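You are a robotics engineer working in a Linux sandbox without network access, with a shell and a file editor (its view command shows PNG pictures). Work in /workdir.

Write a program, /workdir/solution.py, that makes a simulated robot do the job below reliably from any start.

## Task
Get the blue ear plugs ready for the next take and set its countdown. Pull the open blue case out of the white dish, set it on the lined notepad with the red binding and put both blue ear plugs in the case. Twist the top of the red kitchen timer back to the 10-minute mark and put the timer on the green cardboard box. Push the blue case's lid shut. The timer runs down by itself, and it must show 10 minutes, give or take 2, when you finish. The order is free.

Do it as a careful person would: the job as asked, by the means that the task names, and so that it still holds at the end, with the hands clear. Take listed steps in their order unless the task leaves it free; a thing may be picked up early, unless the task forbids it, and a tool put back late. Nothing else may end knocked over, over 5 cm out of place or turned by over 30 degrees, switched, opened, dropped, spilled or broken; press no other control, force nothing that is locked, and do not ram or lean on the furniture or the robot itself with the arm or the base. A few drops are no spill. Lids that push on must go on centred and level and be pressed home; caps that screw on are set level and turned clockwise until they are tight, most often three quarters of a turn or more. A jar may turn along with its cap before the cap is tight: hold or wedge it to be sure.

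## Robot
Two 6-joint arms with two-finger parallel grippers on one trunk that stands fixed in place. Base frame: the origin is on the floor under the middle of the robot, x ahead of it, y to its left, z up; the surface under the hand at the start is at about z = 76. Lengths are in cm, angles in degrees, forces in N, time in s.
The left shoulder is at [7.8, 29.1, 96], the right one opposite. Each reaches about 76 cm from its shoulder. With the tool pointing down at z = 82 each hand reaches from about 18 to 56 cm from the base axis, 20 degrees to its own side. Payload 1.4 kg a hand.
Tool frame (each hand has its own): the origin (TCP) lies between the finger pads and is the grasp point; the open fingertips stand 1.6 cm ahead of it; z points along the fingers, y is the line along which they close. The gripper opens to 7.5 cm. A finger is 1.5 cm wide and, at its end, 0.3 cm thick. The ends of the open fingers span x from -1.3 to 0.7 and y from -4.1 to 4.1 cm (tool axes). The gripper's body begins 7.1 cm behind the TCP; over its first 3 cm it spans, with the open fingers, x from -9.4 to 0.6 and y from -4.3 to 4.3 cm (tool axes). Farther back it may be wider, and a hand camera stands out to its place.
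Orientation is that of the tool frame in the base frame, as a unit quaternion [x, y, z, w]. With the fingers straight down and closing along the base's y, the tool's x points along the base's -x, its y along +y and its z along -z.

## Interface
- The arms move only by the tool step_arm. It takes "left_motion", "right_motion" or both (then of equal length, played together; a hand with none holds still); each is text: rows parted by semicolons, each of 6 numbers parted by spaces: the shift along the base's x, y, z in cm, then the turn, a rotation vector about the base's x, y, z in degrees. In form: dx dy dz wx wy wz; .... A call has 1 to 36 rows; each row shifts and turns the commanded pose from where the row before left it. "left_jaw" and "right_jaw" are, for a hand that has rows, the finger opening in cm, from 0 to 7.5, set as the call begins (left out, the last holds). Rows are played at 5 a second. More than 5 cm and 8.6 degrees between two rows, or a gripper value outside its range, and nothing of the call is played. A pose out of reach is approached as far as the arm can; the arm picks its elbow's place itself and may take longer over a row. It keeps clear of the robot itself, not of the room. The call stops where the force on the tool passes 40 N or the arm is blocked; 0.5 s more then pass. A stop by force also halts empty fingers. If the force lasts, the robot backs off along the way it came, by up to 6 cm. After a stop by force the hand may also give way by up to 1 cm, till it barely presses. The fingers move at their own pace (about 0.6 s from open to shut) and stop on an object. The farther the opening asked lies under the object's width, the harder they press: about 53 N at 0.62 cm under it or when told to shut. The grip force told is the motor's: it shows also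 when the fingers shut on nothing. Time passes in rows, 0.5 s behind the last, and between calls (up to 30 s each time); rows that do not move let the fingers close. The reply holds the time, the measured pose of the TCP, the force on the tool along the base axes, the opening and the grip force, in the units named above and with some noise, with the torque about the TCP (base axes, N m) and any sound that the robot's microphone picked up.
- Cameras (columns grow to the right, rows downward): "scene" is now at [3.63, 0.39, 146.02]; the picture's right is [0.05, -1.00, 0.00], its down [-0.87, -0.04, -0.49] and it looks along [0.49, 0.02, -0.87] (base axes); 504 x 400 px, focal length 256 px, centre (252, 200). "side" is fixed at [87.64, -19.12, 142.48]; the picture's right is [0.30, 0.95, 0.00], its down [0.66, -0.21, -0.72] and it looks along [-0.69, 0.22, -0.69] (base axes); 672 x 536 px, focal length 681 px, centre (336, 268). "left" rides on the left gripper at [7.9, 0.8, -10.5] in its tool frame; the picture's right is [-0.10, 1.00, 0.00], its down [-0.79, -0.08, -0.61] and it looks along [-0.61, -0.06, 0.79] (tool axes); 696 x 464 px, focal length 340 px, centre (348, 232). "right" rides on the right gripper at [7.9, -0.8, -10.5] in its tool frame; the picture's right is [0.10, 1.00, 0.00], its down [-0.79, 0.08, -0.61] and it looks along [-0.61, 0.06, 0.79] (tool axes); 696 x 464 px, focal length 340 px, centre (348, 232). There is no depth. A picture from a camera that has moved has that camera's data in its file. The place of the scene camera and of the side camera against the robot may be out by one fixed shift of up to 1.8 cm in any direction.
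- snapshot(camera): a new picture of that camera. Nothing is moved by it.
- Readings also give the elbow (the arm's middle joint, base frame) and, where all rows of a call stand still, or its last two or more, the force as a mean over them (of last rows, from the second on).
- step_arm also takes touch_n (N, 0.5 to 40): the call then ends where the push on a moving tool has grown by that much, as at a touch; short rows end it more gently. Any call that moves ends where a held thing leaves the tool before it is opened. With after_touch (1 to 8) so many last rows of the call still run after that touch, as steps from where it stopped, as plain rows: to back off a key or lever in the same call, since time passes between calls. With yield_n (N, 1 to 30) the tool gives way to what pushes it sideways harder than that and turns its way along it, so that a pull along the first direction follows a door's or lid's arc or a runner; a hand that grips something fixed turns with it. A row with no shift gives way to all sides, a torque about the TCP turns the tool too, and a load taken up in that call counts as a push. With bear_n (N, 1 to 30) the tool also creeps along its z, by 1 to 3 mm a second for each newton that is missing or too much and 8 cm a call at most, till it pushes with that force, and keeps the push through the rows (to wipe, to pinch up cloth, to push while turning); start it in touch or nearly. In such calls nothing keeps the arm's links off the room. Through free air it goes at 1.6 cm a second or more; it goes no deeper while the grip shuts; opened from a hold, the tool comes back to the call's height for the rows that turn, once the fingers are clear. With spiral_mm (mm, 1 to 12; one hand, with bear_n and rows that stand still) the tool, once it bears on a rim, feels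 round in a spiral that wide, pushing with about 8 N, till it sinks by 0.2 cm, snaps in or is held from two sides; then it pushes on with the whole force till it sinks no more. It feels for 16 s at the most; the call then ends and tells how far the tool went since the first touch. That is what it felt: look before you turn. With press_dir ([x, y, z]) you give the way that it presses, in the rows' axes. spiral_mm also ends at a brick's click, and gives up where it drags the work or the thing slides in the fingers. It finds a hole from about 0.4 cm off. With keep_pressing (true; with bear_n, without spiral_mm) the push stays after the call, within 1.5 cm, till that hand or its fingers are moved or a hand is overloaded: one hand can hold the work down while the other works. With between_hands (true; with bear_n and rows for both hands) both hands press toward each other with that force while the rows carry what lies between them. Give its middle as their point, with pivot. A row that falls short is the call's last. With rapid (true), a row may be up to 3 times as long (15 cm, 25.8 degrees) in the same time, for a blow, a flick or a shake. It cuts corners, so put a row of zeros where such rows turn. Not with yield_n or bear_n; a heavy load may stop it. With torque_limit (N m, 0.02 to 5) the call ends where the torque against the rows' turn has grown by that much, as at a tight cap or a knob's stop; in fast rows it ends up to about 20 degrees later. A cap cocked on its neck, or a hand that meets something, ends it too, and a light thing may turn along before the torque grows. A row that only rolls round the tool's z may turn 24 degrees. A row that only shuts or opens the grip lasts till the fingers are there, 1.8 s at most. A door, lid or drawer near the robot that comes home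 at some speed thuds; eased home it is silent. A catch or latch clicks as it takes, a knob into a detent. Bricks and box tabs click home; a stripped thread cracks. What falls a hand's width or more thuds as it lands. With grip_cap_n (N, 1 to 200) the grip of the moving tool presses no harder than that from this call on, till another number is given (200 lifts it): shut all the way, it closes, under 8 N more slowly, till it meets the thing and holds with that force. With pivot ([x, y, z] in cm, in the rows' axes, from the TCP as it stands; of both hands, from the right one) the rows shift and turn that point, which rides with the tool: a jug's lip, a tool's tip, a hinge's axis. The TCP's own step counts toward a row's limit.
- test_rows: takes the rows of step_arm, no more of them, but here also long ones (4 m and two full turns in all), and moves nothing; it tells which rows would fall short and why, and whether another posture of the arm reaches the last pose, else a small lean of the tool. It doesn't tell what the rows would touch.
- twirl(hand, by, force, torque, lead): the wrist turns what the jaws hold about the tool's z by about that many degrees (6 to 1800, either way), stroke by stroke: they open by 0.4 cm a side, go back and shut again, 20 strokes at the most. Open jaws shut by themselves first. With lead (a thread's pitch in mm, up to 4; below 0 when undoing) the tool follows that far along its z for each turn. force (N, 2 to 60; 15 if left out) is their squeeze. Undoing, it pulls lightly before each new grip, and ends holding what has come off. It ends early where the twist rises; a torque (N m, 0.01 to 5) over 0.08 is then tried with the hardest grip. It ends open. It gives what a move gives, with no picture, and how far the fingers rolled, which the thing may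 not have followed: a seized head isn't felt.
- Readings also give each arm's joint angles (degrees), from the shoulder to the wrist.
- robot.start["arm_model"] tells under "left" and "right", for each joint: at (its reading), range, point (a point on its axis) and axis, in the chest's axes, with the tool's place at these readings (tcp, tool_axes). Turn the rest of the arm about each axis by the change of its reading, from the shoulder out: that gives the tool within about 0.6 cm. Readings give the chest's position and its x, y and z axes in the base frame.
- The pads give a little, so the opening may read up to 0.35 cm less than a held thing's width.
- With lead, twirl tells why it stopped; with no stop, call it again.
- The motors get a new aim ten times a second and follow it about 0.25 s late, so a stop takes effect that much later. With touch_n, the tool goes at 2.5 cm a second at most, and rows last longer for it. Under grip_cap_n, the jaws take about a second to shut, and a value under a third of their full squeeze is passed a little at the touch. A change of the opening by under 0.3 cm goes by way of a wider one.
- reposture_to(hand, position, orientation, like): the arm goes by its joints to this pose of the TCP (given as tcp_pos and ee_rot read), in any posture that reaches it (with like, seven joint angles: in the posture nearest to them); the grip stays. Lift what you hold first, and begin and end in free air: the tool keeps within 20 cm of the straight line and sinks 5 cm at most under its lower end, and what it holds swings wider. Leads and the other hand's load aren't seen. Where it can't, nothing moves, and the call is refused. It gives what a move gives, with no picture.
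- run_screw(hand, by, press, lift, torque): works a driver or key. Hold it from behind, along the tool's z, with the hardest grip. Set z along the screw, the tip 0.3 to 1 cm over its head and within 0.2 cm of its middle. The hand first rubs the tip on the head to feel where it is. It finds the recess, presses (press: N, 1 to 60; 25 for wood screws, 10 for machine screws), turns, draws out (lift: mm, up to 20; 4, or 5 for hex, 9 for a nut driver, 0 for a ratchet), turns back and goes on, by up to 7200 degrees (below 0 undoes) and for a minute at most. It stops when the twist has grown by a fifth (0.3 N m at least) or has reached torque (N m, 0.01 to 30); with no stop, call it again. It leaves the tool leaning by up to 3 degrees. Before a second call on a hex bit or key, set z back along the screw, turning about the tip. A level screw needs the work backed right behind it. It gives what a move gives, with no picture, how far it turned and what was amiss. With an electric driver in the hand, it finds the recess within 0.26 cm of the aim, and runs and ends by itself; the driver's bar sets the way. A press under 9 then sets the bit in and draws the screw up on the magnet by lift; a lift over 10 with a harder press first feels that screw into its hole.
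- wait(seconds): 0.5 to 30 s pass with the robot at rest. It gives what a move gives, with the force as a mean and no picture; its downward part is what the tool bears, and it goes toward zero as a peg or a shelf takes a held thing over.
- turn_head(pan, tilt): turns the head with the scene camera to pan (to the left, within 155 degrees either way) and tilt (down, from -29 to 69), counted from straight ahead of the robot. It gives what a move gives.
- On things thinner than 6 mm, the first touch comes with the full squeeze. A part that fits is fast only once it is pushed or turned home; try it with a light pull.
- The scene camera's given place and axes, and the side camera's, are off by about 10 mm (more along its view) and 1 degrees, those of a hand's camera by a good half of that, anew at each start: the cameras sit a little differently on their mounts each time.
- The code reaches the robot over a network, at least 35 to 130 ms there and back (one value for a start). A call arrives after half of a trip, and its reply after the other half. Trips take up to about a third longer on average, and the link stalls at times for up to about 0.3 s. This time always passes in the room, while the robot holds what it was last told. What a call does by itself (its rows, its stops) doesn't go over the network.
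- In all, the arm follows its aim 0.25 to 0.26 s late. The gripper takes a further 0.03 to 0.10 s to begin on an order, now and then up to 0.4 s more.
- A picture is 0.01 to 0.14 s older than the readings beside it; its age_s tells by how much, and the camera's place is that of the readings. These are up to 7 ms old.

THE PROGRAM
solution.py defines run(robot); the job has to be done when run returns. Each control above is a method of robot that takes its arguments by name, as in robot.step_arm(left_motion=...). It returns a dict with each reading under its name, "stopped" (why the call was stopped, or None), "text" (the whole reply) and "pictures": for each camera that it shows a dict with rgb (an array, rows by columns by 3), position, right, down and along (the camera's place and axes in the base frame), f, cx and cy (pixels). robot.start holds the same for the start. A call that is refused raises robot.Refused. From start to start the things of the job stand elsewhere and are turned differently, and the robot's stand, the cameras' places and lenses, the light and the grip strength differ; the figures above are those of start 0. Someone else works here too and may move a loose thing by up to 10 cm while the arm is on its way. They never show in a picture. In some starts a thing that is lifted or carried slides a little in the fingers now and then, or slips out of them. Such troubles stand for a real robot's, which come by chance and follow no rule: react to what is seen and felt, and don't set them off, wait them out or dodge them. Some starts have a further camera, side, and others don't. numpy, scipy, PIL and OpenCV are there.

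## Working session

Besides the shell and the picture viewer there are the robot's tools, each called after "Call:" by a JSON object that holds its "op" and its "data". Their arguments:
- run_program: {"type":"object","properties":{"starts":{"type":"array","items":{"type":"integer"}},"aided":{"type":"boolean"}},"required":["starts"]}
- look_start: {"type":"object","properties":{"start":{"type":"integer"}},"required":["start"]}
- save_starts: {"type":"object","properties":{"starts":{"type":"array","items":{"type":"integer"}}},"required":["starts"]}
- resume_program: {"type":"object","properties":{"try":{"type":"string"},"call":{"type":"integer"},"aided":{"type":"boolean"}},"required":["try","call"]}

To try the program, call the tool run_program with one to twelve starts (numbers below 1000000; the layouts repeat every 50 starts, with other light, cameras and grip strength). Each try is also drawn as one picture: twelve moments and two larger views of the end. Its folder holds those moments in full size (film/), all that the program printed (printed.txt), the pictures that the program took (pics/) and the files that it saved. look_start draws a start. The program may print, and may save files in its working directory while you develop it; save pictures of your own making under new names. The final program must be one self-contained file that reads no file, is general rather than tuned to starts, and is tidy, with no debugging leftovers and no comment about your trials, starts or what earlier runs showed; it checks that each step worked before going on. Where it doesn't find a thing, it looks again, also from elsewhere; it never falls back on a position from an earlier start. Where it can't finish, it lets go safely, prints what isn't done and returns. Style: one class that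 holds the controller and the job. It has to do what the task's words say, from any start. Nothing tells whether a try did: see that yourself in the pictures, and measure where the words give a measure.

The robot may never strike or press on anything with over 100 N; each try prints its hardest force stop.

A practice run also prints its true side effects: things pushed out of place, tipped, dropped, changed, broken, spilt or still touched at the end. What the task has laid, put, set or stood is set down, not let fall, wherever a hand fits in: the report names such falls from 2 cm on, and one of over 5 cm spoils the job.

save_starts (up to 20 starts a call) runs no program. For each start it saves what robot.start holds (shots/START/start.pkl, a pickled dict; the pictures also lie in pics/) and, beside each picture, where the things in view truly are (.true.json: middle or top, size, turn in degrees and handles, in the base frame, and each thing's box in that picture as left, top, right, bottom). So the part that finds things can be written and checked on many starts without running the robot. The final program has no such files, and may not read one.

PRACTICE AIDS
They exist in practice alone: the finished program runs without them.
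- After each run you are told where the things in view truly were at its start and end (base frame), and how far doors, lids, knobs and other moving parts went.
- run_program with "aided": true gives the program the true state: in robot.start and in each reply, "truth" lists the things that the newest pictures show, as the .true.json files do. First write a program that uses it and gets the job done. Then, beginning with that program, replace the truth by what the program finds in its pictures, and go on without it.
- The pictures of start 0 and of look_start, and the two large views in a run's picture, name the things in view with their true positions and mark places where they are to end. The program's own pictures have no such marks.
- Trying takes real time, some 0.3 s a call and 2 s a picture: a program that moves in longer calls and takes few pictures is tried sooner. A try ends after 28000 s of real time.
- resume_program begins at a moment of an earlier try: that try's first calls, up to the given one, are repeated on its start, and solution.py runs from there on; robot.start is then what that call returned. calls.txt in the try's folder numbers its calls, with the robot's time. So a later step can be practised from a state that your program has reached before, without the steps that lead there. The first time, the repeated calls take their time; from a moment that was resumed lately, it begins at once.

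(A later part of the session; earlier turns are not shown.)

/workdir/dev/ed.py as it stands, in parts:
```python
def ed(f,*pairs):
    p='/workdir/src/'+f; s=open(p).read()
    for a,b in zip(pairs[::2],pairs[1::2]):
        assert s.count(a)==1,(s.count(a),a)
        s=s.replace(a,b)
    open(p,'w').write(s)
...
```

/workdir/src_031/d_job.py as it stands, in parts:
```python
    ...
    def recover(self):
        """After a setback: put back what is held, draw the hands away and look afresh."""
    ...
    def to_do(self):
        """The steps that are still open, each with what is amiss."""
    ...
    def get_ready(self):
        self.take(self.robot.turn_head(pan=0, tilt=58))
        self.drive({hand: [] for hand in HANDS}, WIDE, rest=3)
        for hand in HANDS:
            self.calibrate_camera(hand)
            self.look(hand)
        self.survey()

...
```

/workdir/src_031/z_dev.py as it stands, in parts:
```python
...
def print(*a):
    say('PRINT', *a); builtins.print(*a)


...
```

```bash
cd /workdir && sed -n 920,1270p solution.py
```

```text
        return yaw_of(spot[:3] - self.arms[hand].points[0])

    def solids(self, *spared):
        """All that the hands have to keep clear of."""
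        names = self.known - set(spared) - {self.load and self.load.name}
        return ([solid(part) for name in names for part in bulk(name, self.pose(name))] +
                [solid(np.vstack(shape('plug', plug))) for plug in self.loose_plugs])

    def risk(self, hand, poses, points, solids, margin=0.7):
        """A cost for coming near things with these points of the tool: 100 at a touch, endless out of reach."""
        arm, other_hand, room = self.arms[hand], forward(self.arms[HANDS[hand == 'left']], PARKED)[0], []
        for place, axes in poses:
            joints = self.posture(hand, place, axes)
            if joints is None:
                return np.inf
            told, told_axes = forward(arm, joints)[:2]
            room.append([clearance(planes, points @ axes.T + place) / margin for planes in solids] +
                        [clearance(TABLE_TOP, points[points[:, 2] < -2] @ axes.T + place) - PAD_HEIGHT] +
                        [clearance(planes, points @ told_axes.T + told) / margin for planes in ROBOT_BODY] +
                        [np.linalg.norm(place - p) / 8 + np.linalg.norm(axes - a) for p, a in arm.barred] +
                        [apart(told, other_hand) - 23, leeway(arm, joints) / 8])
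        return 100 * (np.maximum(1 - np.min(room, axis=0), 0) ** 2).sum()

    @staticmethod
    def choose(what, options, cost, surcharge):
        option = cheapest(options, cost, surcharge, 250)[0]
        if option is None:
            raise RuntimeError(f'there is no way to {what}')
        return option

    def travel(self, hand, goal, jaw=None):
        """Take the hand to a pose on the lowest way that keeps clear of everything."""
        self.park(HANDS[hand == 'left'])
        if self.parked(hand):
            self.drive({hand: [DRAWN_IN]})
        self.cross(hand, goal, jaw)

    def parked(self, hand):
        return abs(self.arms[hand].joints - PARKED).max() < 8

    def park(self, hand):
        """Draw the arm in, and only then swing it aside."""
        if not self.parked(hand):
            self.cross(hand, forward(self.arms[hand], DRAWN_IN, self.errors(hand))[:2])
            self.drive({hand: [PARKED]})

    def cross(self, hand, goal, jaw=None):
        arm, start, solids = self.arms[hand], self.tool(hand), self.solids()
        last = self.route(hand, [goal])[0]
        count = int(max(np.linalg.norm(goal[0] - start[0]) / 2.8, abs(last - arm.joints).max() / 14)) + 1
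        shares = np.arange(1, count) / count
        turns = [forward(arm, arm.joints + share * (last - arm.joints), self.errors(hand))[1] for share in shares]
        aside = heading(yaw_of(goal[0] - start[0]) + 90)
        points = np.vstack([gripper_points(gap) for gap in {self.gap(hand), jaw} - {None}] +
                           (self.load.parts if self.load else []))

        def way(lift, swerve):
            floor = min(start[0][2], goal[0][2]) + lift
            up, over = (hover(pose, max(floor - pose[0][2], 0)) for pose in (start, goal))
            middle = [(up[0] + share * (over[0] - up[0]) + swerve * np.sin(np.pi * share) * aside, axes)
                      for share, axes in zip(shares, turns)]
            return [up] * 2 * int(floor > start[0][2]) + middle + [over] * 2 * int(floor > goal[0][2])

        margin, weight = (1.6, self.load.weight) if self.load else (1.2, 0)
        option = self.choose('get there', product((0, 1, 2, 3, 4.5, 6, 8, 11), (0, 4, -4, 8, -8)),
                             lambda lift, swerve: 3 * lift + abs(swerve),
                             lambda *option: self.risk(hand, way(*option), points, solids, margin) if count > 1 else 0)
        self.go(hand, *way(*option), goal, push=-weight, jaw=jaw, pace=3.2)

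    # ------------------------------------------------------------ finding and handling

    def lookouts(self):
        """Look from one place after another."""
        yield self.look('scene')
        for (x, y, yaw, lean), (hand, side) in product(LOOKOUTS, zip(HANDS, (1, -1))):
            self.travel(hand, (np.array([x, side * y, TABLE + 16]), tool_axes(side * yaw, lean)), WIDE)
            self.look('scene')
            yield self.look(hand)

    def find(self, *names):
        if not self.fresh.issuperset(names) and not any(self.fresh.issuperset(names) for _ in self.lookouts()):
            raise RuntimeError(f"the {' and the '.join(set(names) - self.fresh)} cannot be found")

    def visit(self, spot):
        """Bring a hand to where its camera sees a spot from close by; gives that hand."""
        solids, points = self.solids(), gripper_points(WIDE)

        def viewpoint(hand, skew, lean, height):
            return hover(tool_at(spot, tool_axes(self.bearing(hand, spot) + skew, lean)), height)

        option = self.choose(
            'take a close look', product(HANDS, (0, 30, -30), range(-16, 50, 8), (9, 13)),
            lambda hand, skew, lean, height: (abs(skew) / 3 + abs(lean) + height + apart(spot, self.tool(hand)[0]) / 3 +
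                                              apart(spot, self.arms[hand].points[0]) / 2),
            lambda *option: self.risk(option[0], [viewpoint(*option)], points, solids, 1.5))
        self.travel(option[0], viewpoint(*option), WIDE)
        return option[0]

    def find_case(self):
        """The case's pose. Only a close picture tells how it is turned."""
        self.find('case')
        if self.doubt.diagonal()[self.slots['case'][3]] > 10 ** 2:
            self.look(self.visit(self.pose('case')[:3]), 'case')
        return self.pose('case')

    def approach(self, hand, name, grasp, heights, jaw):
        """Bring the open fingers around a thing by stages, aiming anew from a picture at each."""
        for height in heights:
            place, axes = grasp()
            if height == heights[0]:
                self.travel(hand, hover((place, axes), height), jaw)
            else:
                self.settle(hand, hover((place, axes), height), 0.15 + height / 10)
            view = self.look(hand, name)
            shifted, turned = apart(grasp()[0], place), np.linalg.norm(turn_between(grasp()[1], axes))
            if shifted > (2.5 if height else 0.5) or turned > 15:
                raise RuntimeError(f'the {name} is no longer where it was')
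        return view

    def pick_up(self, hand, name, pose, force, widths, height):
        """Close the fingers on a thing and lift it."""
        jaw = self.arms[hand].jaw
        if not widths[0] < self.grip(hand, 0, force) < widths[1]:
            self.grip(hand, np.clip(self.gap(hand) + 1.5, jaw, WIDE))
            raise self.blocked(hand, self.tool(hand), f'its fingers missed the {name}')
        place, axes = self.tool(hand)
        offset = (pose[:3] - place) @ axes
        self.load = SimpleNamespace(hand=hand, name=name, pose=pose, axes=axes, offset=offset, widths=widths, jaw=jaw,
                                    parts=[(part - place) @ axes for part in bulk(name, pose)],
                                    weight=TIMER_WEIGHT * ('timer' in name))
        self.go(hand, *[raised((place, axes), share * height) for share in (0.5, 1)], push=-self.load.weight, pace=1.5)
        self.check_load()

    def holds(self):
        return self.load.widths[0] < self.gap(self.load.hand) < self.load.widths[1]

    def check_load(self):
        if not self.holds():
            raise RuntimeError(f'the {self.load.name} has slipped from the fingers')

    def set_down(self, spot, axes):
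        """Lower the load until it rests on a spot, let go and draw back."""
        load, hand = self.load, self.load.hand
        pose = tool_at(spot, axes, load.offset)
        self.go(hand, raised(pose, 0.9), pace=1)
        self.check_load()
        self.go(hand, raised(pose, -0.4), pace=0.6)
        self.grip(hand, load.jaw)
        self.load, self.levels[load.name] = None, spot[2]
        if load.name != 'plug':
            self.renew(load.name, np.r_[spot, load.pose[3] + turn_between(load.axes, axes)[2], load.pose[4]], 0.15)
        self.withdraw(hand, 6)

    def put_back(self):
        spot, axes = self.load.pose[:3], self.load.axes
        self.travel(self.load.hand, raised(tool_at(spot, axes, self.load.offset), 2.5))
        self.set_down(spot, axes)

    def recover(self):
        """After a setback: put back what is held, draw the hands away and look afresh."""
        if self.load:
            self.forget_dial()
        try:
            if self.load and self.holds():
                self.put_back()
        except self.troubles as trouble:
            print('Setback:', trouble)
        for hand, arm in self.arms.items():
            if arm.jaw == 0 and self.gap(hand) > 0.2:
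                self.grip(hand, min(self.gap(hand) + 1.6, WIDE))
            if self.tool(hand)[0][2] < TABLE + 16:
                above = [self.posture(hand, *hover(self.tool(hand), height)) for height in (3, 6, 9)]
                self.drive({hand: [joints for joints in above if joints is not None] + [DRAWN_IN, PARKED]}, pace=2.5)
        self.load, self.timer_stands = None, False
        self.fresh.clear()
        self.look('scene')

    # ------------------------------------------------------------ the case

    def case_on_notepad(self):
        return (self.known >= {'case', 'notepad'} and
                (abs(within(self.pose('notepad'), self.pose('case'))[:2]) < (3.5, 5.0)).all())

    def move_case(self):
        """Stand the case on the notepad, with its hinge toward the arm and room left around the plugs."""
        self.find('notepad')
        case, points = self.find_case(), gripper_points(2 * CASE_RADIUS)
        if self.case_on_notepad():
            return
        others = self.solids('case', 'dish', 'notepad')
        lid = [solid(part) for part in shape('case', case)[len(CASE_BODY):]]

        def grasp(skew, lean):
            now = self.pose('case')
            return tool_at(now[:3] + 0.6 * UP, tool_axes(now[3] + 180 + skew, lean), UP * TIP)

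        def spot(across, along):
            return placed([np.array([across, along, PAD_HEIGHT])], self.pose('notepad'))[0]

        def stand(across, along, twist):
            yaw = self.bearing(hand, spot(across, along)) + skew + twist
            return tool_at(spot(across, along) + 0.6 * UP, tool_axes(yaw, lean), UP * TIP)

        def unhandy(across, along, twist):
            place = spot(across, along)
            lid_place = place - 3 * heading(self.bearing(hand, place) + twist)
            strain = max(apart(place, self.arms[hand].points[0]) - 43, 30 - place[0], 0)
            crowding = sum(max(14 - apart(lid_place, plug), 0) for plug in self.loose_plugs)
            return np.hypot(across, along) + abs(twist) / 4 + 2 * strain + 3 * crowding

        def stages(pose):
            return [pose, raised(pose, 3), hover(pose, 7)]

        hand, skew, lean = self.choose(
            'grasp the case', product(HANDS, range(-180, 180, 15), range(0, 50, 5)),
            lambda hand, skew, lean: abs(skew) / 3 + abs(lean - 10),
            lambda hand, skew, lean: self.risk(hand, stages(grasp(skew, lean - 3)), points, others + lid))
        across, along, twist = self.choose(
            'set the case down', product((-2, 0, 2), (-3.5, -2, 0, 2, 3.5), range(-60, 61, 15)), unhandy,
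            lambda *option: self.risk(hand, stages(stand(*option)), points, others))
        self.approach(hand, 'case', lambda: grasp(skew, lean), (7, 2, 0), CASE_JAW)
        self.pick_up(hand, 'case', self.pose('case'), 15, (3.3, 4.1), 2.6)
        for _ in range(3):
            aimed = spot(across, along)
            self.travel(hand, raised(stand(across, along, twist), 2))
            if 'notepad' not in self.look(hand).found:
                self.look('scene')
            if apart(aimed, spot(across, along)) < 1:
                break
        self.set_down(spot(across, along), stand(across, along, twist)[1])
        self.look(hand, 'case')

    # ------------------------------------------------------------ the plugs

    def see_plug(self, hand, plug):
        """Look closely at a plug: its pose, or None if it is gone."""
        self.loose_plugs = [other for other in self.loose_plugs if apart(other, plug) > 3]
        view = self.look(hand)
        near = [other for other in view.plugs if apart(other, plug) < 3]
        if near:
            plug = min(near, key=lambda other: apart(other, plug))
            self.loose_plugs = [other for other in self.loose_plugs if other is not plug]
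            return plug
        covered = not in_sight(view, project(view, plug[:3] + 0.6 * UP)[None])[0]
        return plug if covered or colour_share(view, 'blue', PLUG_SPOTS, plug) > 0.6 else None

    def find_plug(self):
        """The pose of a loose plug, as seen from close by, or None if there is none."""
        lookouts = self.lookouts()
        while self.loose_plugs or any(self.loose_plugs for _ in lookouts):
            guess = self.loose_plugs.pop(0)
            plug = self.see_plug(self.visit(guess[:3]), guess)
            if plug is not None:
                return plug
        return None

    @staticmethod
    def plug_grasp(plug, skew, lean, roll):
        """The fingers around a plug's flanges, their lowest corner just off the ground."""
        axes = tool_axes(plug[3] + skew, lean, roll)
        spot = plug[:3] + 0.1 * heading(plug[3])
        place = tool_at(spot, axes, FINGERTIP + [lean / 100, 0, -0.4])[0]
        place[2] = plug[2] + 0.12 - (gripper_points(PLUG_JAW) @ axes[2]).min()
        return place, axes

    def plug_berth(self, side, skew, lean, roll, middle=FINGERTIP - 0.4 * UP):
        """The tool pose that holds a plug, whose middle is at this point of the tool, in one half of the case."""
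        yaw = self.pose('case')[3] + 180 + skew
        spot = self.pose('case')[:3] + side * heading(yaw + 90) + RELEASE_HEIGHT * UP
        return tool_at(spot, tool_axes(yaw, lean, roll), middle)

    def free_side(self, skew):
        """How far to the left of the case's middle the next plug is to go."""
        return -0.5 if sum(other[:3] @ heading(skew - 90) for other in self.packed_plugs) > 0 else 0.5

    def plan_plug(self, plug):
        """The hand, and how it is to be turned at the plug and at the case, so that the plug stays level."""
        solids, closing, berths = self.solids(), np.vstack([gripper_points(PLUG_JAW), gripper_points(0)]), {}
        around = self.solids('case', 'notepad') + [solid(p) for p in shape('case', self.pose('case'))[len(CASE_BODY):]]

        def berth_risk(hand, *turned):
            pose = self.plug_berth(self.free_side(turned[0]), *turned)
            return self.risk(hand, [pose, hover(pose, 4.5)], gripper_points(1.5), around)

        def crossing(skew):
            return sum(max(abs(wrap(skew - other[3], 180)) - 10, 0) for other in self.packed_plugs)

        def pair_risk(hand, skew, lean, roll):
            if (hand, lean) not in berths:
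                berths[hand, lean] = cheapest(
                    product(range(-90, 91, 15), (lean - 8, lean, lean + 8), (-16, -8, 0, 8, 16)),
                    lambda skew, other, roll: abs(skew) / 5 + crossing(skew) + 1.5 * abs(other - lean) + abs(roll),
                    lambda *turned: berth_risk(hand, *turned))
            pose = self.plug_grasp(plug, skew, lean, roll)
            return berths[hand, lean][1] + self.risk(hand, [pose, hover(pose, 5)], closing, solids, 0.9)

        hand, *turned = self.choose(
            'take a plug to the case',
            product(HANDS, (0, 180, 20, -20, 160, -160), range(-16, 41, 8), (-14, -7, 0, 7, 14)),
            lambda hand, skew, lean, roll: (1.5 * abs(wrap(skew, 180)) + abs(lean) + 2 * abs(roll) +
                                            apart(self.tool(hand)[0], plug) / 20 +
                                            abs(wrap(plug[3] + skew - self.bearing(hand, plug))) / 40), pair_risk)
        return hand, turned, berths[hand, turned[1]][0]

    def pack_plug(self):
        """Lay one plug in the case."""
        self.find_case()
        plug = self.find_plug()
        if plug is None:
            self.inspect_case()
            self.plugs_in = max(self.plugs_in, min(self.plugs_laid, 2))
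            if self.plugs_in < 2:
                raise RuntimeError('no loose plug is to be seen')
            return
        hand, at_plug, at_case = self.plan_plug(plug)
        for height in (4.5, 2.0):
            if height > 4:
                self.travel(hand, hover(self.plug_grasp(plug, *at_plug), height), PLUG_JAW)
            else:
                self.settle(hand, hover(self.plug_grasp(plug, *at_plug), height), 0.35)
            plug = self.see_plug(hand, plug)
            if plug is None:
                raise RuntimeError('the plug is no longer where it was')
        self.settle(hand, self.plug_grasp(plug, *at_plug), np.array([0.2, 0.2, 0.1]))
        self.pick_up(hand, 'plug', plug, 9, (0.3, 1.4), 2.5)
        middle = (self.load.offset + 0.56 * UP @ self.load.axes) * [1, 0, 1]
        side = self.free_side(at_case[0])
        self.approach(hand, 'case', lambda: self.plug_berth(side, *at_case, middle), (4.5, 1.3), None)
        self.check_load()
        self.settle(hand, raised(self.plug_berth(side, *at_case, middle), 0.7), np.array([0.1, 0.1, 0.25]))
        self.settle(hand, self.plug_berth(side, *at_case, middle), 0.15, 2)
        self.grip(hand, RELEASE_JAW)
        self.load = None
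        self.plugs_laid += 1
        self.plugs_in += 1
        self.withdraw(hand, 5)
        self.inspect_case()

    def inspect_case(self):
        """Look into the case and count the plugs."""
        case, solids, points = self.pose('case'), self.solids(), gripper_points(CASE_JAW)

        def viewpoint(hand, skew, lean):
            lens, axes = self.arms[hand].mount
            ray = axes @ [0, -0.42, 1]
            return tool_at(case[:3], tool_axes(case[3] + 180 + skew, lean), lens + ray * (9 - lens[2]) / ray[2])

        hand, skew, lean = self.choose(
            'look into the case', product(HANDS, range(-90, 91, 30), range(-8, 50, 8)),
            lambda hand, skew, lean: abs(skew) / 5 + abs(lean + 3) + apart(self.tool(hand)[0], case) / 2,
            lambda hand, *turned: self.risk(hand, [viewpoint(hand, *turned)], points, solids))
```

```bash
cd /workdir && sed -n 1270,1611p solution.py
```

```text
            lambda hand, *turned: self.risk(hand, [viewpoint(hand, *turned)], points, solids))
        self.travel(hand, viewpoint(hand, skew, lean), CASE_JAW)
        view = self.look(hand, 'case')
        self.packed_plugs = plugs_in_case(view, self.pose('case'))
        self.plugs_in = min(len(self.packed_plugs), 2 - bool(view.plugs))

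    # ------------------------------------------------------------ the lid

    def shut_lid(self):
        if self.find_case()[4] > 52:
            self.swing_lid()
        else:
            self.press_lid()

    def swing_lid(self):
        """Tip the lid forward by its rim. The hinge is so stiff that a push from behind would only slide the case."""
        solids, points = self.solids('case', 'notepad'), gripper_points(CASE_JAW)
        needed = self.pose('case')[4] - 32

        def on_rim(skew, lean, swung=0.0):
            case = self.pose('case')
            spot = on_lid(case, case[4] - swung, 1.8 * UP) + min(swung / 25, 0.4) * UP
            return tool_at(spot, tool_axes(case[3] + 180, lean - swung) @ turn(UP * skew), np.array([-0.3, 0, 0.8]))

        def stroke_risk(hand, skew, lean, swing):
            ends = [on_rim(skew, lean), on_rim(skew, lean, swing + 2)]
            return self.risk(hand, ends + [hover(pose, 4.5) for pose in ends], points, solids)

        hand, skew, lean, swing = self.choose(
            'swing the lid', product(HANDS, (0, 180), range(-20, 46, 5), needed * np.array([1, 0.87, 0.55, 0.4, 0.25])),
            lambda hand, skew, lean, swing: needed - swing + skew / 3 + abs(lean - swing / 2 - 5) / 4, stroke_risk)
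        self.approach(hand, 'case', lambda: on_rim(skew, lean), (4, 0), CASE_JAW)
        if self.grip(hand, 0, 15) > 3.3:
            self.go(hand, *[on_rim(skew, lean, swung) for swung in np.linspace(0, swing, int(swing / 6) + 2)[1:]])
            self.renew('case', self.pose('case') - [0, 0, 0, 0, swing], 0.15)
        self.grip(hand, CASE_JAW)
        self.withdraw(hand, 4)
        self.look(hand, 'case')

    def press_lid(self):
        """Push the lid down with the shut fingers until its catch clicks."""
        solids, points = self.solids('case', 'notepad'), gripper_points(0)

        def touch(skew, lean, share=1.0):
            case = self.pose('case')
            return tool_at(on_lid(case, share * max(case[4], 0), np.array([-0.8, 0, LID_TOP])),
                           tool_axes(case[3] + 180 + skew, lean))

        hand, skew, lean = self.choose(
            'press the lid', product(HANDS, range(-180, 180, 30), range(0, 40, 5)),
            lambda hand, skew, lean: abs(skew) / 5 + abs(lean - 10) + apart(self.tool(hand)[0], self.pose('case')) / 5,
            lambda hand, *turned: self.risk(hand, [touch(*turned, 0), hover(touch(*turned), 4)], points, solids))
        self.approach(hand, 'case', lambda: touch(skew, lean), (3,), None)
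        self.grip(hand, 0)
        self.go(hand, *[touch(skew, lean, share) for share in np.linspace(1, 0, 5)],
                raised(touch(skew, lean, 0), -1.5), pace=0.6, rest=1)
        clicked = 'click' in str(self.reply.get('heard'))
        self.renew('case', self.pose('case') * [1, 1, 1, 1, 0], 0.15)
        self.go(hand, hover(touch(skew, lean), 3.5), pace=1.5)
        self.grip(hand, WIDE)
        self.look(hand, 'case')
        self.latched = self.pose('case')[4] < (8 if clicked else 1.5)

    # ------------------------------------------------------------ the timer

    def minutes(self):
        return (self.ringing_time - self.reply['time']) / 60

    def timer_on_box(self):
        return (self.known >= {'timer', 'box'} and
                (abs(within(self.pose('box'), self.pose('timer'))[:2]) < (1.4, 2.4)).all())

    def timer_grasp(self, yaw, lean, height):
        return tool_at(self.pose('timer')[:3] + height * UP, tool_axes(yaw, lean), UP * TIP)

    def straddle_timer(self, hand, yaw, lean, height):
        """Bring the fingers around the timer. The last picture is taken while the camera is still above its top."""
        place, axes = self.timer_grasp(yaw, lean, height)
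        too_low = max(self.pose('timer')[2] + TIMER_HEIGHT + 2 - (place + axes @ self.arms[hand].mount[0])[2], 0)
        view = self.approach(hand, 'timer', lambda: self.timer_grasp(yaw, lean, height), (8.2 - height, too_low), WIDE)
        self.settle(hand, self.timer_grasp(yaw, lean, height), 0.2)
        return view

    def take_timer(self, hand, yaw, lean, height):
        """Take the timer by its base and lift it straight up to the height at which it clears the box."""
        self.straddle_timer(hand, yaw, lean, height)
        view = self.picture(hand)
        self.pick_up(hand, 'timer', self.pose('timer'), 30, TIMER_WIDTHS, CARRY_HEIGHT)
        self.load.view, self.load.slide = view, 0.0
        if self.has_slid():
            raise RuntimeError('the timer has slid in the fingers')

    def has_slid(self):
        """Whether the held timer has slid down, as its top's place in the hand's picture tells. It is allowed for."""
        load = self.load
        outline = paint(load.view, np.zeros_like(load.view.hidden), bulk('timer', load.pose))
        rows = [np.nonzero(view.masks['red'] & outline)[0].mean() for view in (load.view, self.picture(load.hand))]
        slide = 13.5 * (rows[0] - rows[1]) / load.view.focal - load.slide
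        if slide > 0.9:
            shift = slide * UP @ load.axes
            load.slide += slide
            load.offset, load.parts = load.offset - shift, [part - shift for part in load.parts]
            self.forget_dial()
        return slide > 0.9

    def forget_dial(self):
        self.dial_read, self.ringing_time, self.mark = False, None, None

    def note_dial(self, view):
        """Learn from a close picture of the timer when it will ring."""
        reading = read_dial(view, view.found['timer'].pose)
        if reading.mark is not None:
            self.mark = reading.mark
        if reading.past is None:
            return
        second, best = np.sort(reading.tens)[-2:]
        if best > 0.7 and best - second > 0.18:
            minutes = reading.past + 10 * reading.tens.argmax()
        elif self.ringing_time is not None:
            minutes = self.minutes() + wrap(reading.past - self.minutes(), 10)
        else:
            return
        self.ringing_time, self.dial_read = self.reply['time'] + 60 * minutes, True

    def read_timer(self):
        """Look at the timer from one side after another until its scale can be read at the mark."""
        self.find('timer')
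        solids, points, tried = self.solids(), gripper_points(WIDE), []
        while not self.dial_read:
            if len(tried) > 1 and (self.mark is None or abs(self.mark - 180) > 70):
                return self.turn_timer()
            if len(tried) > 5:
                raise RuntimeError('the timer cannot be read')

            def cost(hand, yaw, lean):
                facing = abs(yaw) / 8 if self.mark is None else abs(wrap(yaw + 180 - self.mark)) / 2
                return (facing + abs(lean - 25) + apart(self.pose('timer'), self.arms[hand].points[0]) +
                        sum(max(60 - abs(wrap(yaw - other)), 0) for other in tried))

            hand, yaw, lean = self.choose(
                'look at the timer', product(HANDS, range(-180, 180, 15), range(15, 60, 10)), cost,
                lambda hand, yaw, lean: self.risk(hand, [self.timer_grasp(yaw, lean, 8)], points, solids))
            tried.append(yaw)
            self.note_dial(self.approach(hand, 'timer', lambda: self.timer_grasp(yaw, lean, 4), (4,), WIDE))
            if not self.dial_read:
                self.note_dial(self.straddle_timer(hand, yaw, lean, 4.4))
                self.withdraw(hand, 3.5)

    def plan_twist(self, twist, height):
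        """The hand, and its first yaw and its lean, for turning the timer by this much."""
        solids, points = self.solids('timer'), gripper_points(WIDE)

        def ends(yaw, lean):
            return [self.timer_grasp(yaw + side * twist, lean, height + up) for up in (0, 4) for side in (-0.5, 0.5)]

        hand, yaw, lean = self.choose(
            'twist the timer', product(HANDS, range(-90, 91, 15), range(0, 58, 3)),
            lambda hand, yaw, lean: abs(yaw) / 8 + 2 * lean + apart(self.tool(hand)[0], self.pose('timer')) / 5,
            lambda hand, *turned: self.risk(hand, ends(*turned), points, solids))
        return hand, yaw - twist / 2, lean

    def turn_timer(self):
        """Turn the whole timer so that its mark comes round toward the robot."""
        twist = -120 if self.mark is None else np.clip(180 - self.mark, -120, 120)
        hand, yaw, lean = self.plan_twist(twist, 2.4)
        self.take_timer(hand, yaw, lean, 2.4)
        self.mark = None
        self.load.axes = tool_axes(yaw + twist, lean)
        self.put_back()

    def twist_timer(self):
        """Turn the top to the 10-minute mark, bearing down so that the base stays put."""
        self.find('timer')
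        twist = np.clip(6 * (self.minutes() - 10.45), -60, 60)
        hand, yaw, lean = self.plan_twist(twist, 4)
        self.straddle_timer(hand, yaw, lean, 4.4)
        if self.grip(hand, 0, 35) > TIMER_WIDTHS[0]:
            self.dial_read, self.ringing_time = False, self.ringing_time - 7 * twist
            stroke = [self.timer_grasp(yaw + share * twist, lean, 4.2) for share in np.r_[0, 0, np.linspace(0, 1, 9)]]
            self.go(hand, *stroke, push=12, pace=1)
        self.grip(hand, WIDE)
        self.renew('timer', self.pose('timer'), 0.15)
        self.withdraw(hand, 3)
        self.note_dial(self.look(hand, 'timer'))

    def move_timer(self):
        """Stand the timer on the middle of the box."""
        self.find('timer', 'box')
        solids, points, grasps = self.solids('timer'), gripper_points(WIDE), {}

        def height(lean):
            return max(2.4, (lean - 34) / 6)

        def stand(yaw, lean):
            return tool_at(self.pose('box')[:3] + (BOX_HEIGHT + height(lean)) * UP, tool_axes(yaw, lean), UP * TIP)

        def grasp_risk(hand, yaw, lean):
            pose = self.timer_grasp(yaw, lean, height(lean))
            return self.risk(hand, [pose, raised(pose, CARRY_HEIGHT), hover(pose, 6)], points, solids)

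        def pair_risk(hand, last_yaw, lean):
            if (hand, lean) not in grasps:
                grasps[hand, lean] = cheapest(
                    product(range(-90, 91, 10)), lambda yaw: abs(yaw - self.bearing(hand, self.pose('timer')) / 2) / 5,
                    lambda yaw: grasp_risk(hand, yaw, lean))
            pose = stand(last_yaw, lean)
            return grasps[hand, lean][1] + self.risk(hand, [pose, raised(pose, 2.4), hover(pose, 6)], points, solids)

        hand, last_yaw, lean = self.choose(
            'take the timer to the box', product(HANDS, range(-60, 61, 10), range(10, 64, 4)),
            lambda hand, yaw, lean: lean + abs(yaw - self.bearing(hand, self.pose('box'))) / 5, pair_risk)
        yaw, = grasps[hand, lean][0]
        aimed = self.pose('box')
        self.travel(hand, hover(stand(last_yaw, lean), 6), WIDE)
        self.look(hand)
        if apart(aimed, self.pose('box')) > 2.5:
            raise RuntimeError('the box is no longer where it was')
        self.take_timer(hand, yaw, lean, height(lean))
        for _ in range(3):
            aimed = self.pose('box')
            self.travel(hand, tool_at(aimed[:3] + CARRY_HEIGHT * UP, tool_axes(last_yaw, lean), self.load.offset))
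            self.check_load()
            if self.has_slid():
                continue
            self.look('scene')
            view = self.look(hand)
            if apart(aimed, self.pose('box')) < 1 and colour_share(view, 'green', BOX_SPOTS, self.pose('box')) > 0.6:
                break
        else:
            raise RuntimeError('the box is no longer where it was')
        self.set_down(self.pose('box')[:3] + BOX_HEIGHT * UP, tool_axes(last_yaw, lean))
        self.note_dial(self.look(hand, 'timer'))

    def check_timer(self):
        """See from close by whether the timer still stands, and on what."""
        fit = next(filter(None, map(timer_any_way, self.lookouts())), None)
        if fit is None:
            raise RuntimeError('the timer cannot be found')
        fit = timer_any_way(self.look(self.visit(shape(fit.name, fit.pose)[0].mean(0) - 2 * UP))) or fit
        self.known -= {'timer', 'fallen timer'}
        self.timer_stands = fit.name == 'timer'
        self.levels['timer'] = self.ground(fit.pose) if fit.pose[2] < TABLE + 1.3 else TABLE + BOX_HEIGHT
        self.renew(fit.name, fit.pose, 0.15)
        if not self.timer_stands:
            self.right_timer()

    def right_timer(self):
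        """Take the fallen timer by its sides, turn it upright and stand it where its top lay."""
        fallen = self.pose('fallen timer')
        solids, points, stands = self.solids('fallen timer'), gripper_points(WIDE), {}
        spot = shape('fallen timer', fallen)[0].mean(0)
        spot[2] = TABLE

        def grasp(flip, lean):
            now = self.pose('fallen timer')
            waist = placed(toppled(3.6 * UP, now[4]), now)[0]
            return tool_at(waist, tool_axes(now[3], lean) @ turn(UP * flip), 0.6 * UP)

        def stand(flip, lean, yaw, slant):
            lean += slant - self.pose('fallen timer')[4]
            return tool_at(spot + (3.6 + slant / 20) * UP, tool_axes(yaw, lean) @ turn(UP * flip), 0.6 * UP)

        def pose_risk(hand, pose):
            return self.risk(hand, [pose, raised(pose, 3), hover(pose, 6)], points, solids)

        def pair_risk(hand, flip, lean):
            risk = pose_risk(hand, grasp(flip, lean))
            stands[hand, flip, lean], total = cheapest(
                product(range(-180, 180, 20), (0, 7, 14)),
                lambda yaw, slant: risk + abs(wrap(yaw - fallen[3])) / 6 + 2 * slant,
                lambda *last: pose_risk(hand, stand(flip, lean, *last)), 250)
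            return total

        hand, flip, lean = self.choose(
            'stand the timer up', product(HANDS, (0, 180), range(-20, 56, 5)),
            lambda hand, flip, lean: abs(lean - fallen[4] / 2) + apart(self.tool(hand)[0], spot) / 5, pair_risk)
        self.approach(hand, 'fallen timer', lambda: grasp(flip, lean), (7, 4), WIDE)
        self.settle(hand, grasp(flip, lean), 0.2)
        self.forget_dial()
        self.pick_up(hand, 'fallen timer', self.pose('fallen timer'), 30, TIMER_WIDTHS, 3.2)
        place, axes = stand(flip, lean, *stands[hand, flip, lean])
        vars(self.load).update(name='timer', pose=np.r_[spot, 0, 0], axes=axes, offset=(spot - place) @ axes)
        self.known.remove('fallen timer')
        self.put_back()

    # ------------------------------------------------------------ the job

    def to_do(self):
        """The steps that are still open, each with what is amiss."""
        timer_set = self.dial_read and abs(self.minutes() - 10.2) < (1.5 if self.timer_on_box() else 0.7)
        steps = [(self.move_case, 'the case is not on the notepad', not self.case_on_notepad()),
                 (self.pack_plug, 'the plugs are not both in the case, which is left open', self.plugs_in < 2),
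                 (self.shut_lid, 'the lid is not shut', self.plugs_in == 2 and not self.latched),
                 (self.check_timer, 'the timer is not seen to stand', not self.timer_stands),
                 (self.twist_timer if self.dial_read else self.read_timer, 'the timer is not set', not timer_set),
                 (self.move_timer, 'the timer is not on the box', not self.timer_on_box())]
        return {step: amiss for step, amiss, is_open in steps if is_open}

    def next_step(self):
        return next((step for step in self.to_do() if self.tries[step] < MOST_TRIES), None)

    def survey(self):
        """Look with both hands, then take them out of the scene camera's way."""
        self.drive({hand: [DRAWN_IN, SURVEYING] for hand in HANDS}, WIDE, rest=2)
        for hand in HANDS:
            self.look(hand)
        self.drive({hand: [DRAWN_IN, PARKED] for hand in HANDS})
        self.look('scene')

    def get_ready(self):
        self.take(self.robot.turn_head(pan=0, tilt=58))
        self.drive({hand: [] for hand in HANDS}, WIDE, rest=3)
        for hand in HANDS:
            self.calibrate_camera(hand)
            self.look(hand)
        self.survey()

    def check_all(self):
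        """Take the hands away and see that everything is still where it was put."""
        for hand in HANDS:
            self.park(hand)
        self.survey()

    def run(self):
        self.get_ready()
        while step := self.next_step():
            self.tries[step] += 1
            try:
                step()
                if not self.next_step():
                    self.check_all()
            except self.troubles as trouble:
                print('Setback:', trouble)
                self.recover()
        if self.to_do():
            print('Not done:', '; '.join(self.to_do().values()))
        else:
            print(f'Done; the timer shows {self.minutes():.1f} minutes.')


def run(robot):
    EarPlugJob(robot).run()
```

```bash
cd /workdir && grep -c slide runs/031*/out.txt; grep slide runs/031*/out.txt | awk '$3>0.5 || $3<-0.5'; cat dev/slide.py | head -30; cd dev && python3 slide.py '031*' | tail -40
```

```text
runs/031_start17/out.txt:2
runs/031_start358/out.txt:3
runs/031_start367/out.txt:2
runs/031_start372/out.txt:3
runs/031_start375/out.txt:2
runs/031_start376/out.txt:2
runs/031_start379/out.txt:2
runs/031_start381/out.txt:2
runs/031_start382/out.txt:2
runs/031_start389/out.txt:2
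runs/031_start358/out.txt:      slide 2.2
runs/031_start372/out.txt:      slide 2.4
from lib import *
from multiprocessing import Pool
def one(d):
    try: L=pickle.load(open(d+'/log.pkl','rb'))
    except Exception: return []
    out=[]
    for name,(lo,hi) in (('kitchen timer',(5.6,6.6)),('ear plug case',(3.3,4.1))):
      for h in HANDS:
        seq=[]
        for i,c in enumerate(L['calls']):
            r=c[2]
            if h+'_finger_gap' not in r: continue
            if lo<r[h+'_finger_gap']<hi:
                t=[t for t in r.get('truth',[]) if t['name']==name and t['centre'][0]<74]
                if t:
                    R=Rotation.from_quat(r[h+'_ee_rot']).as_matrix()
                    seq.append((i,(np.array(t[0]['centre'])-r[h+'_tcp_pos'])@R,R,t[0].get('tilt',0),t[0]['centre'][2]))
            else:
                if len(seq)>2 and max(s[4] for s in seq)-seq[0][4]>1:
                    dz=[((s[1]-seq[0][1])@s[2].T)[2] for s in seq]
                    out.append((round(min(dz),2),name,d.split('/')[-1],seq[int(np.argmin(dz))][0],max(s[3] for s in seq)))
                seq=[]
    return out
if __name__=='__main__':
    r=sorted(sum(Pool(2).map(one,[d for p in sys.argv[1:] for d in sorted(glob.glob('/workdir/runs/'+p))]),[]))
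    for n in ('kitchen timer','ear plug case'):
        q=[x for x in r if x[1]==n]; print(n,len(q),np.percentile([x[0] for x in q],[10,25,50,75]))
        for x in q[:12]: print('  ',*x)
kitchen timer 11 [-2.46 -0.18 -0.15 -0.11]
   -2.63 kitchen timer 031_start372 135 2
   -2.46 kitchen timer 031_start358 154 1
   -0.21 kitchen timer 031_start376 177 1
   -0.16 kitchen timer 031_start375 147 2
   -0.15 kitchen timer 031_start367 160 1
   -0.15 kitchen timer 031_start382 153 1
   -0.13 kitchen timer 031_start389 157 1
   -0.12 kitchen timer 031_start17 131 1
   -0.1 kitchen timer 031_start358 188 1
   -0.06 kitchen timer 031_start381 155 0
   -0.05 kitchen timer 031_start379 159 1
ear plug case 11 [-0.1  -0.1  -0.08 -0.02]
   -0.55 ear plug case 031_start367 30 1
   -0.1 ear plug case 031_start367 48 2
   -0.1 ear plug case 031_start382 26 4
   -0.09 ear plug case 031_start17 29 1
   -0.09 ear plug case 031_start379 23 1
   -0.08 ear plug case 031_start372 21 0
   -0.04 ear plug case 031_start375 21 1
   -0.03 ear plug case 031_start381 23 1
   -0.01 ear plug case 031_start389 23 1
   0.0 ear plug case 031_start358 20 1
   0.0 ear plug case 031_start376 23 1
```

```bash
cd /workdir && cat src/z_dev.py; grep -n DEV src/*.py; ls runs/031_start358; cat runs/031_start358/printed.txt | head
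```

```text
    # ---- development helpers
    def trace(self, view, fit):
        DEV.cur.append('%s%s(%.0f)' % ('!' if fit.surprise > 25 else '', fit.name[:3], fit.surprise))

    def dev_release(self, hand, side, at_case, middle):
        v = self.picture(hand); v.tag = 'release'
        place, axes = self.tool(hand); S = turn(UP * (self.pose('case')[3] + 180 + at_case[0]))
        est = (place + axes @ middle - self.pose('case')[:3]) @ S
        if 'plugs' in DEV.T:
            c = np.array(DEV.T[TN['case']]['centre']) - 0.8 * UP
            t = min(DEV.T['plugs'], key=lambda t: apart(t['centre'], c))
            say('      RELEASE side', side, 'est', est, 'true', (t['centre'] - c) @ S, 'yaw', round(wrap(t['yaw'] - yaw_of(S[:, 0]))), 'tilt', t.get('tilt'))
        true('plugs', 'case')


import pickle, time, builtins
np.set_printoptions(precision=2, suppress=True, linewidth=200)
DEV = SimpleNamespace(cur=[], log=[], moves=[], T={}, out=[], calls=[])
TN = {'notepad': 'test log pad', 'box': 'large ear plug box', 'timer': 'kitchen timer', 'dish': 'drying dish', 'case': 'ear plug case', 'lid': 'ear plug case lid', 'dial': 'dial'}


PAR = dict(z=1.8, side=0.5, open=1.3)


def print(*a):
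    say('PRINT', *a); builtins.print(*a)


def say(*a):
    DEV.out.append(' '.join(str(x) for x in a))


def note(r):
    pl = [t for t in r.get('truth', []) if t['name'] == 'two-flange ear plug']
    pl = [t for t in pl if t['centre'][0] < 70]
    for t in r.get('truth', []):
        if t['centre'][0] < 74 or 'case' not in t['name']: DEV.T[t['name']] = t
    if pl: DEV.T['plugs'] = pl


def true(*names):
    o = []
    for n in names:
        for t in (DEV.T.get('plugs', []) if n == 'plugs' else [DEV.T[TN[n]]] if TN[n] in DEV.T else []):
            o.append('%s %s %s %s %s' % (n, t['centre'], t.get('yaw', ''), t.get('tilt', ''), t.get('now', '')))
    if o: say('      TRUE', ' | '.join(o))


class Tap:
    def __init__(s, robot): s._r = robot; s.start = robot.start; s.Refused = robot.Refused; note(robot.start); DEV.calls.append(('start', {}, robot.start))
    def __getattr__(s, n):
        def f(**k):
            r = getattr(s._r, n)(**k); note(r)
            DEV.calls.append((n, k, {a: ({c: {x: y for x, y in p.items() if x != 'rgb'} for c, p in b.items()} if a == 'pictures' else b) for a, b in r.items()}))
            return r
        return f


class DevJob(EarPlugJob):
    def play(self, paths, jaw, options):
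        before = {h: self.arms[h].joints for h in paths}
        ok = super().play(paths, jaw, options); r = self.reply
        extra = {k: v for k, v in r.items() if not (k.startswith(('left_', 'right_', 'chest', 'head', 'left joints', 'right joints')) or k in ('stopped', 'text', 'time', 'truth', 'pictures'))}
        for h in paths:
            a = self.arms[h]; DEV.moves.append((h, before[h], np.array(paths[h]), a.aim, a.joints, ok, r[h + '_force']))
            p, R = self.tool(h)
            say('#%d t=%.1f' % (len(DEV.calls) - 1, r['time']), h[0], p, 'y%.0f l%.0f' % (yaw_of(np.cross(R[:, 1], UP)), np.degrees(np.arcsin(-R[2, 0]))), 'e', self.reading(h)[0] - forward(a, a.aim)[0],
                'F', r[h + '_force'], 'gap', r[h + '_finger_gap'], r[h + '_grip_force'], (r['stopped'] or '')[:70], extra or '')
        return ok
    def picture(self, camera, *a):
        v = super().picture(camera, *a); v.tool = self.tool(camera) if camera in HANDS else None; v.load = self.load; v.est = {n: self.pose(n) for n in self.known}; v.n = len(DEV.calls) - 1; v.truth = dict(DEV.T); DEV.log.append(v); v.gap = self.gap(camera) if camera in HANDS else 0
        if len(DEV.log) > 6: DEV.log[-7] = slim(DEV.log[-7])
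        return v
    def look(self, camera, *a, **k):
        DEV.cur = []; t = time.process_time()
        try: super().look(camera, *a, **k)
        finally: v = DEV.log[-1]; v.est = {n: self.pose(n) for n in self.known}; say('   #%d look' % v.n, camera, ' '.join(DEV.cur), 'plugs', [p[:2].round(1) for p in v.plugs], '%.1fs' % (time.process_time() - t))
        return v
    def tell(self, *names):
        say('      EST', ' | '.join('%s %s' % (n, self.pose(n)) for n in names))


def slim(v):
    return SimpleNamespace(**{k: x for k, x in vars(v).items() if k not in ('rgb', 'masks', 'hidden', 'blobs')})


def run(robot):
    job = DevJob(Tap(robot))
    try:
        job.run()
    except BaseException:
        import traceback; say(traceback.format_exc()); raise
    finally:
        open('out.txt', 'w').write('\n'.join(DEV.out) + '\n')
        pickle.dump(dict(views=[slim(v) for v in DEV.log], moves=DEV.moves, state=job.state, arms=job.arms, slots=job.slots, calls=DEV.calls), open('log.pkl', 'wb'))


src/b_vis.py:217:    fit.share = share  #DEV
src/b_vis.py:309:        view.match = getattr(view, 'match', []) + [round(match.max(), 2)]  #DEV
src/b_vis.py:400:    reading.q = match.max()  #DEV
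src/c_ctl.py:164:            say('      settle', now - place)  #DEV
src/c_ctl.py:316:            fit.surprise = surprise; self.trace(view, fit)  #DEV
src/d_job.py:30:        say('   choose', what, option, option and '%.0f' % (cost(*option) + surcharge(*option)))  #DEV
src/d_job.py:247:            say('      plug', plug)  #DEV
src/d_job.py:321:        say('   berth', at_case)  #DEV
src/d_job.py:331:        self.picture(hand); true('plugs')  #DEV
src/d_job.py:334:        say('      middle', middle)  #DEV
src/d_job.py:340:        self.dev_release(hand, side, at_case, middle)  #DEV
src/d_job.py:345:        true('plugs', 'case')  #DEV
src/d_job.py:366:        view.tag = 'inspect'; say('      INSIDE', view.match, self.packed_plugs); true('plugs', 'case')  #DEV
src/d_job.py:397:        true('case', 'lid')  #DEV
src/d_job.py:401:        self.tell('case'); true('case', 'lid', 'plugs')  #DEV
src/d_job.py:425:        self.tell('case'); true('case', 'lid', 'plugs')  #DEV
src/d_job.py:463:        say('      slide %.1f' % slide)  #DEV
src/d_job.py:477:        say('      dial', vars(reading)); true('timer', 'dial')  #DEV
src/d_job.py:597:        say('      green', colour_share(view, 'green', BOX_SPOTS, self.pose('box')))  #DEV
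src/d_job.py:607:        say('      way', fit.name, fit.pose, fit.share, fit.cover); true('timer', 'dial')  #DEV
src/d_job.py:645:        say('   stand', stands[hand, flip, lean])  #DEV
src/d_job.py:648:        self.tell('fallen timer'); true('timer', 'dial')  #DEV
src/d_job.py:698:            say('STEP', step.__name__)  #DEV
src/z_dev.py:3:        DEV.cur.append('%s%s(%.0f)' % ('!' if fit.surprise > 25 else '', fit.name[:3], fit.surprise))
src/z_dev.py:9:        if 'plugs' in DEV.T:
src/z_dev.py:10:            c = np.array(DEV.T[TN['case']]['centre']) - 0.8 * UP
src/z_dev.py:11:            t = min(DEV.T['plugs'], key=lambda t: apart(t['centre'], c))
src/z_dev.py:18:DEV = SimpleNamespace(cur=[], log=[], moves=[], T={}, out=[], calls=[])
src/z_dev.py:30:    DEV.out.append(' '.join(str(x) for x in a))
src/z_dev.py:37:        if t['centre'][0] < 74 or 'case' not in t['name']: DEV.T[t['name']] = t
src/z_dev.py:38:    if pl: DEV.T['plugs'] = pl
src/z_dev.py:44:        for t in (DEV.T.get('plugs', []) if n == 'plugs' else [DEV.T[TN[n]]] if TN[n] in DEV.T else []):
src/z_dev.py:50:    def __init__(s, robot): s._r = robot; s.start = robot.start; s.Refused = robot.Refused; note(robot.start); DEV.calls.append(('start', {}, robot.start))
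src/z_dev.py:54:            DEV.calls.append((n, k, {a: ({c: {x: y for x, y in p.items() if x != 'rgb'} for c, p in b.items()} if a == 'pictures' else b) for a, b in r.items()}))
src/z_dev.py:65:            a = self.arms[h]; DEV.moves.append((h, before[h], np.array(paths[h]), a.aim, a.joints, ok, r[h + '_force']))
src/z_dev.py:67:            say('#%d t=%.1f' % (len(DEV.calls) - 1, r['time']), h[0], p, 'y%.0f l%.0f' % (yaw_of(np.cross(R[:, 1], UP)), np.degrees(np.arcsin(-R[2, 0]))), 'e', self.reading(h)[0] - forward(a, a.aim)[0],
src/z_dev.py:71:        v = super().picture(camera, *a); v.tool = self.tool(camera) if camera in HANDS else None; v.load = self.load; v.est = {n: self.pose(n) for n in self.known}; v.n = len(DEV.calls) - 1; v.truth = dict(DEV.T); DEV.log.append(v); v.gap = self.gap(camera) if camera in HANDS else 0
src/z_dev.py:72:        if len(DEV.log) > 6: DEV.log[-7] = slim(DEV.log[-7])
src/z_dev.py:75:        DEV.cur = []; t = time.process_time()
src/z_dev.py:77:        finally: v = DEV.log[-1]; v.est = {n: self.pose(n) for n in self.known}; say('   #%d look' % v.n, camera, ' '.join(DEV.cur), 'plugs', [p[:2].round(1) for p in v.plugs], '%.1fs' % (time.process_time() - t))
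src/z_dev.py:94:        open('out.txt', 'w').write('\n'.join(DEV.out) + '\n')
src/z_dev.py:95:        pickle.dump(dict(views=[slim(v) for v in DEV.log], moves=DEV.moves, state=job.state, arms=job.arms, slots=job.slots, calls=DEV.calls), open('log.pkl', 'wb'))
calls.txt
film
film.png
log.pkl
out.txt
pics
printed.txt
solution.py
Setback: the timer has slid in the fingers
Done; the timer shows 9.3 minutes.
```

```bash
cd /workdir/dev && cat ed.py && tail -22 ../src/d_job.py
```

```text
def ed(f,*pairs):
    p='/workdir/src/'+f; s=open(p).read()
    for a,b in zip(pairs[::2],pairs[1::2]):
        assert s.count(a)==1,(s.count(a),a)
        s=s.replace(a,b)
    open(p,'w').write(s)
def cut(f,a,b,new):
    p='/workdir/src/'+f; s=open(p).read(); i=s.index(a); j=s.index(b,i+1) if b else len(s)
    open(p,'w').write(s[:i]+new+s[j:])
    def check_all(self):
        """Take the hands away and see that everything is still where it was put."""
        for hand in HANDS:
            self.park(hand)
        self.survey()

    def run(self):
        self.get_ready()
        while step := self.next_step():
            self.tries[step] += 1
            say('STEP', step.__name__)  #DEV
            try:
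                step()
                if not self.next_step():
                    self.check_all()
            except self.troubles as trouble:
                print('Setback:', trouble)
                self.recover()
        if self.to_do():
            print('Not done:', '; '.join(self.to_do().values()))
        else:
            print(f'Done; the timer shows {self.minutes():.1f} minutes.')
```

```bash
cd /workdir/dev && python3 - <<'E'
from ed import *
ed('d_job.py', '''    def run(self):
        self.get_ready()
''','''    def work(self):
        self.get_ready()
''','''                self.recover()
        if self.to_do():
''','''                self.recover()

    def run(self):
        try:
            self.work()
        except self.troubles as trouble:
            print('Giving up:', trouble)
        if self.to_do():
''')
E
cd /workdir && dev/mk.sh; cat dev/sum.py; ls runs | sed 's/.*start//' | awk '{print $1%50}' | sort -n | uniq -c | awk '{printf "%s:%s ", $2, $1}'
```

```text
built
import sys,glob,re,pickle,numpy as np
# sum.py first [last]: one line per try, plus notable lines
a=int(sys.argv[1]);b=int(sys.argv[2]) if len(sys.argv)>2 and sys.argv[2].isdigit() else 9999
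pat=sys.argv[-1] if not sys.argv[-1].isdigit() else 'PRINT|Traceback|!'
for d in sorted(glob.glob('/workdir/runs/*_start*'),key=lambda d:(int(d.split('/')[-1].split('_')[0]),int(d.split('start')[-1]))):
    n=int(d.split('/')[-1].split('_')[0])
    if not a<=n<=b: continue
    try: L=open(d+'/out.txt').read().split('\n')
    except Exception: print(d,'no out'); continue
    steps=''.join({'move_case':'C','pack_plug':'P','swing_lid':'S','press_lid':'L','shut_lid':'L','read_timer':'R','twist_timer':'T','move_timer':'M'}.get(l.split()[1],'?') for l in L if l.startswith('STEP'))
    t=[l for l in L if re.match(r'#\d+ t=',l)][-1].split()[:2]
    print('==',d.split('/')[-1],steps,*t); last=''
    for l in L:
        m=re.match(r'\s*(#\d+)',l)
        if m: last=m[1]
        if re.search(pat,l): print('  ',last,re.sub(r'\s+',' ',l.replace('array','').replace('np.float64',''))[:170])
0:8 1:6 2:4 3:9 4:5 5:5 6:4 7:8 8:6 9:3 10:4 11:4 12:4 13:3 14:1 15:1 16:3 17:6 18:1 19:1 20:2 21:1 22:11 23:1 24:3 25:9 26:8 27:1 28:4 29:3 30:1 31:2 32:3 33:1 34:2 35:1 36:1 37:1 38:2 39:7 
```

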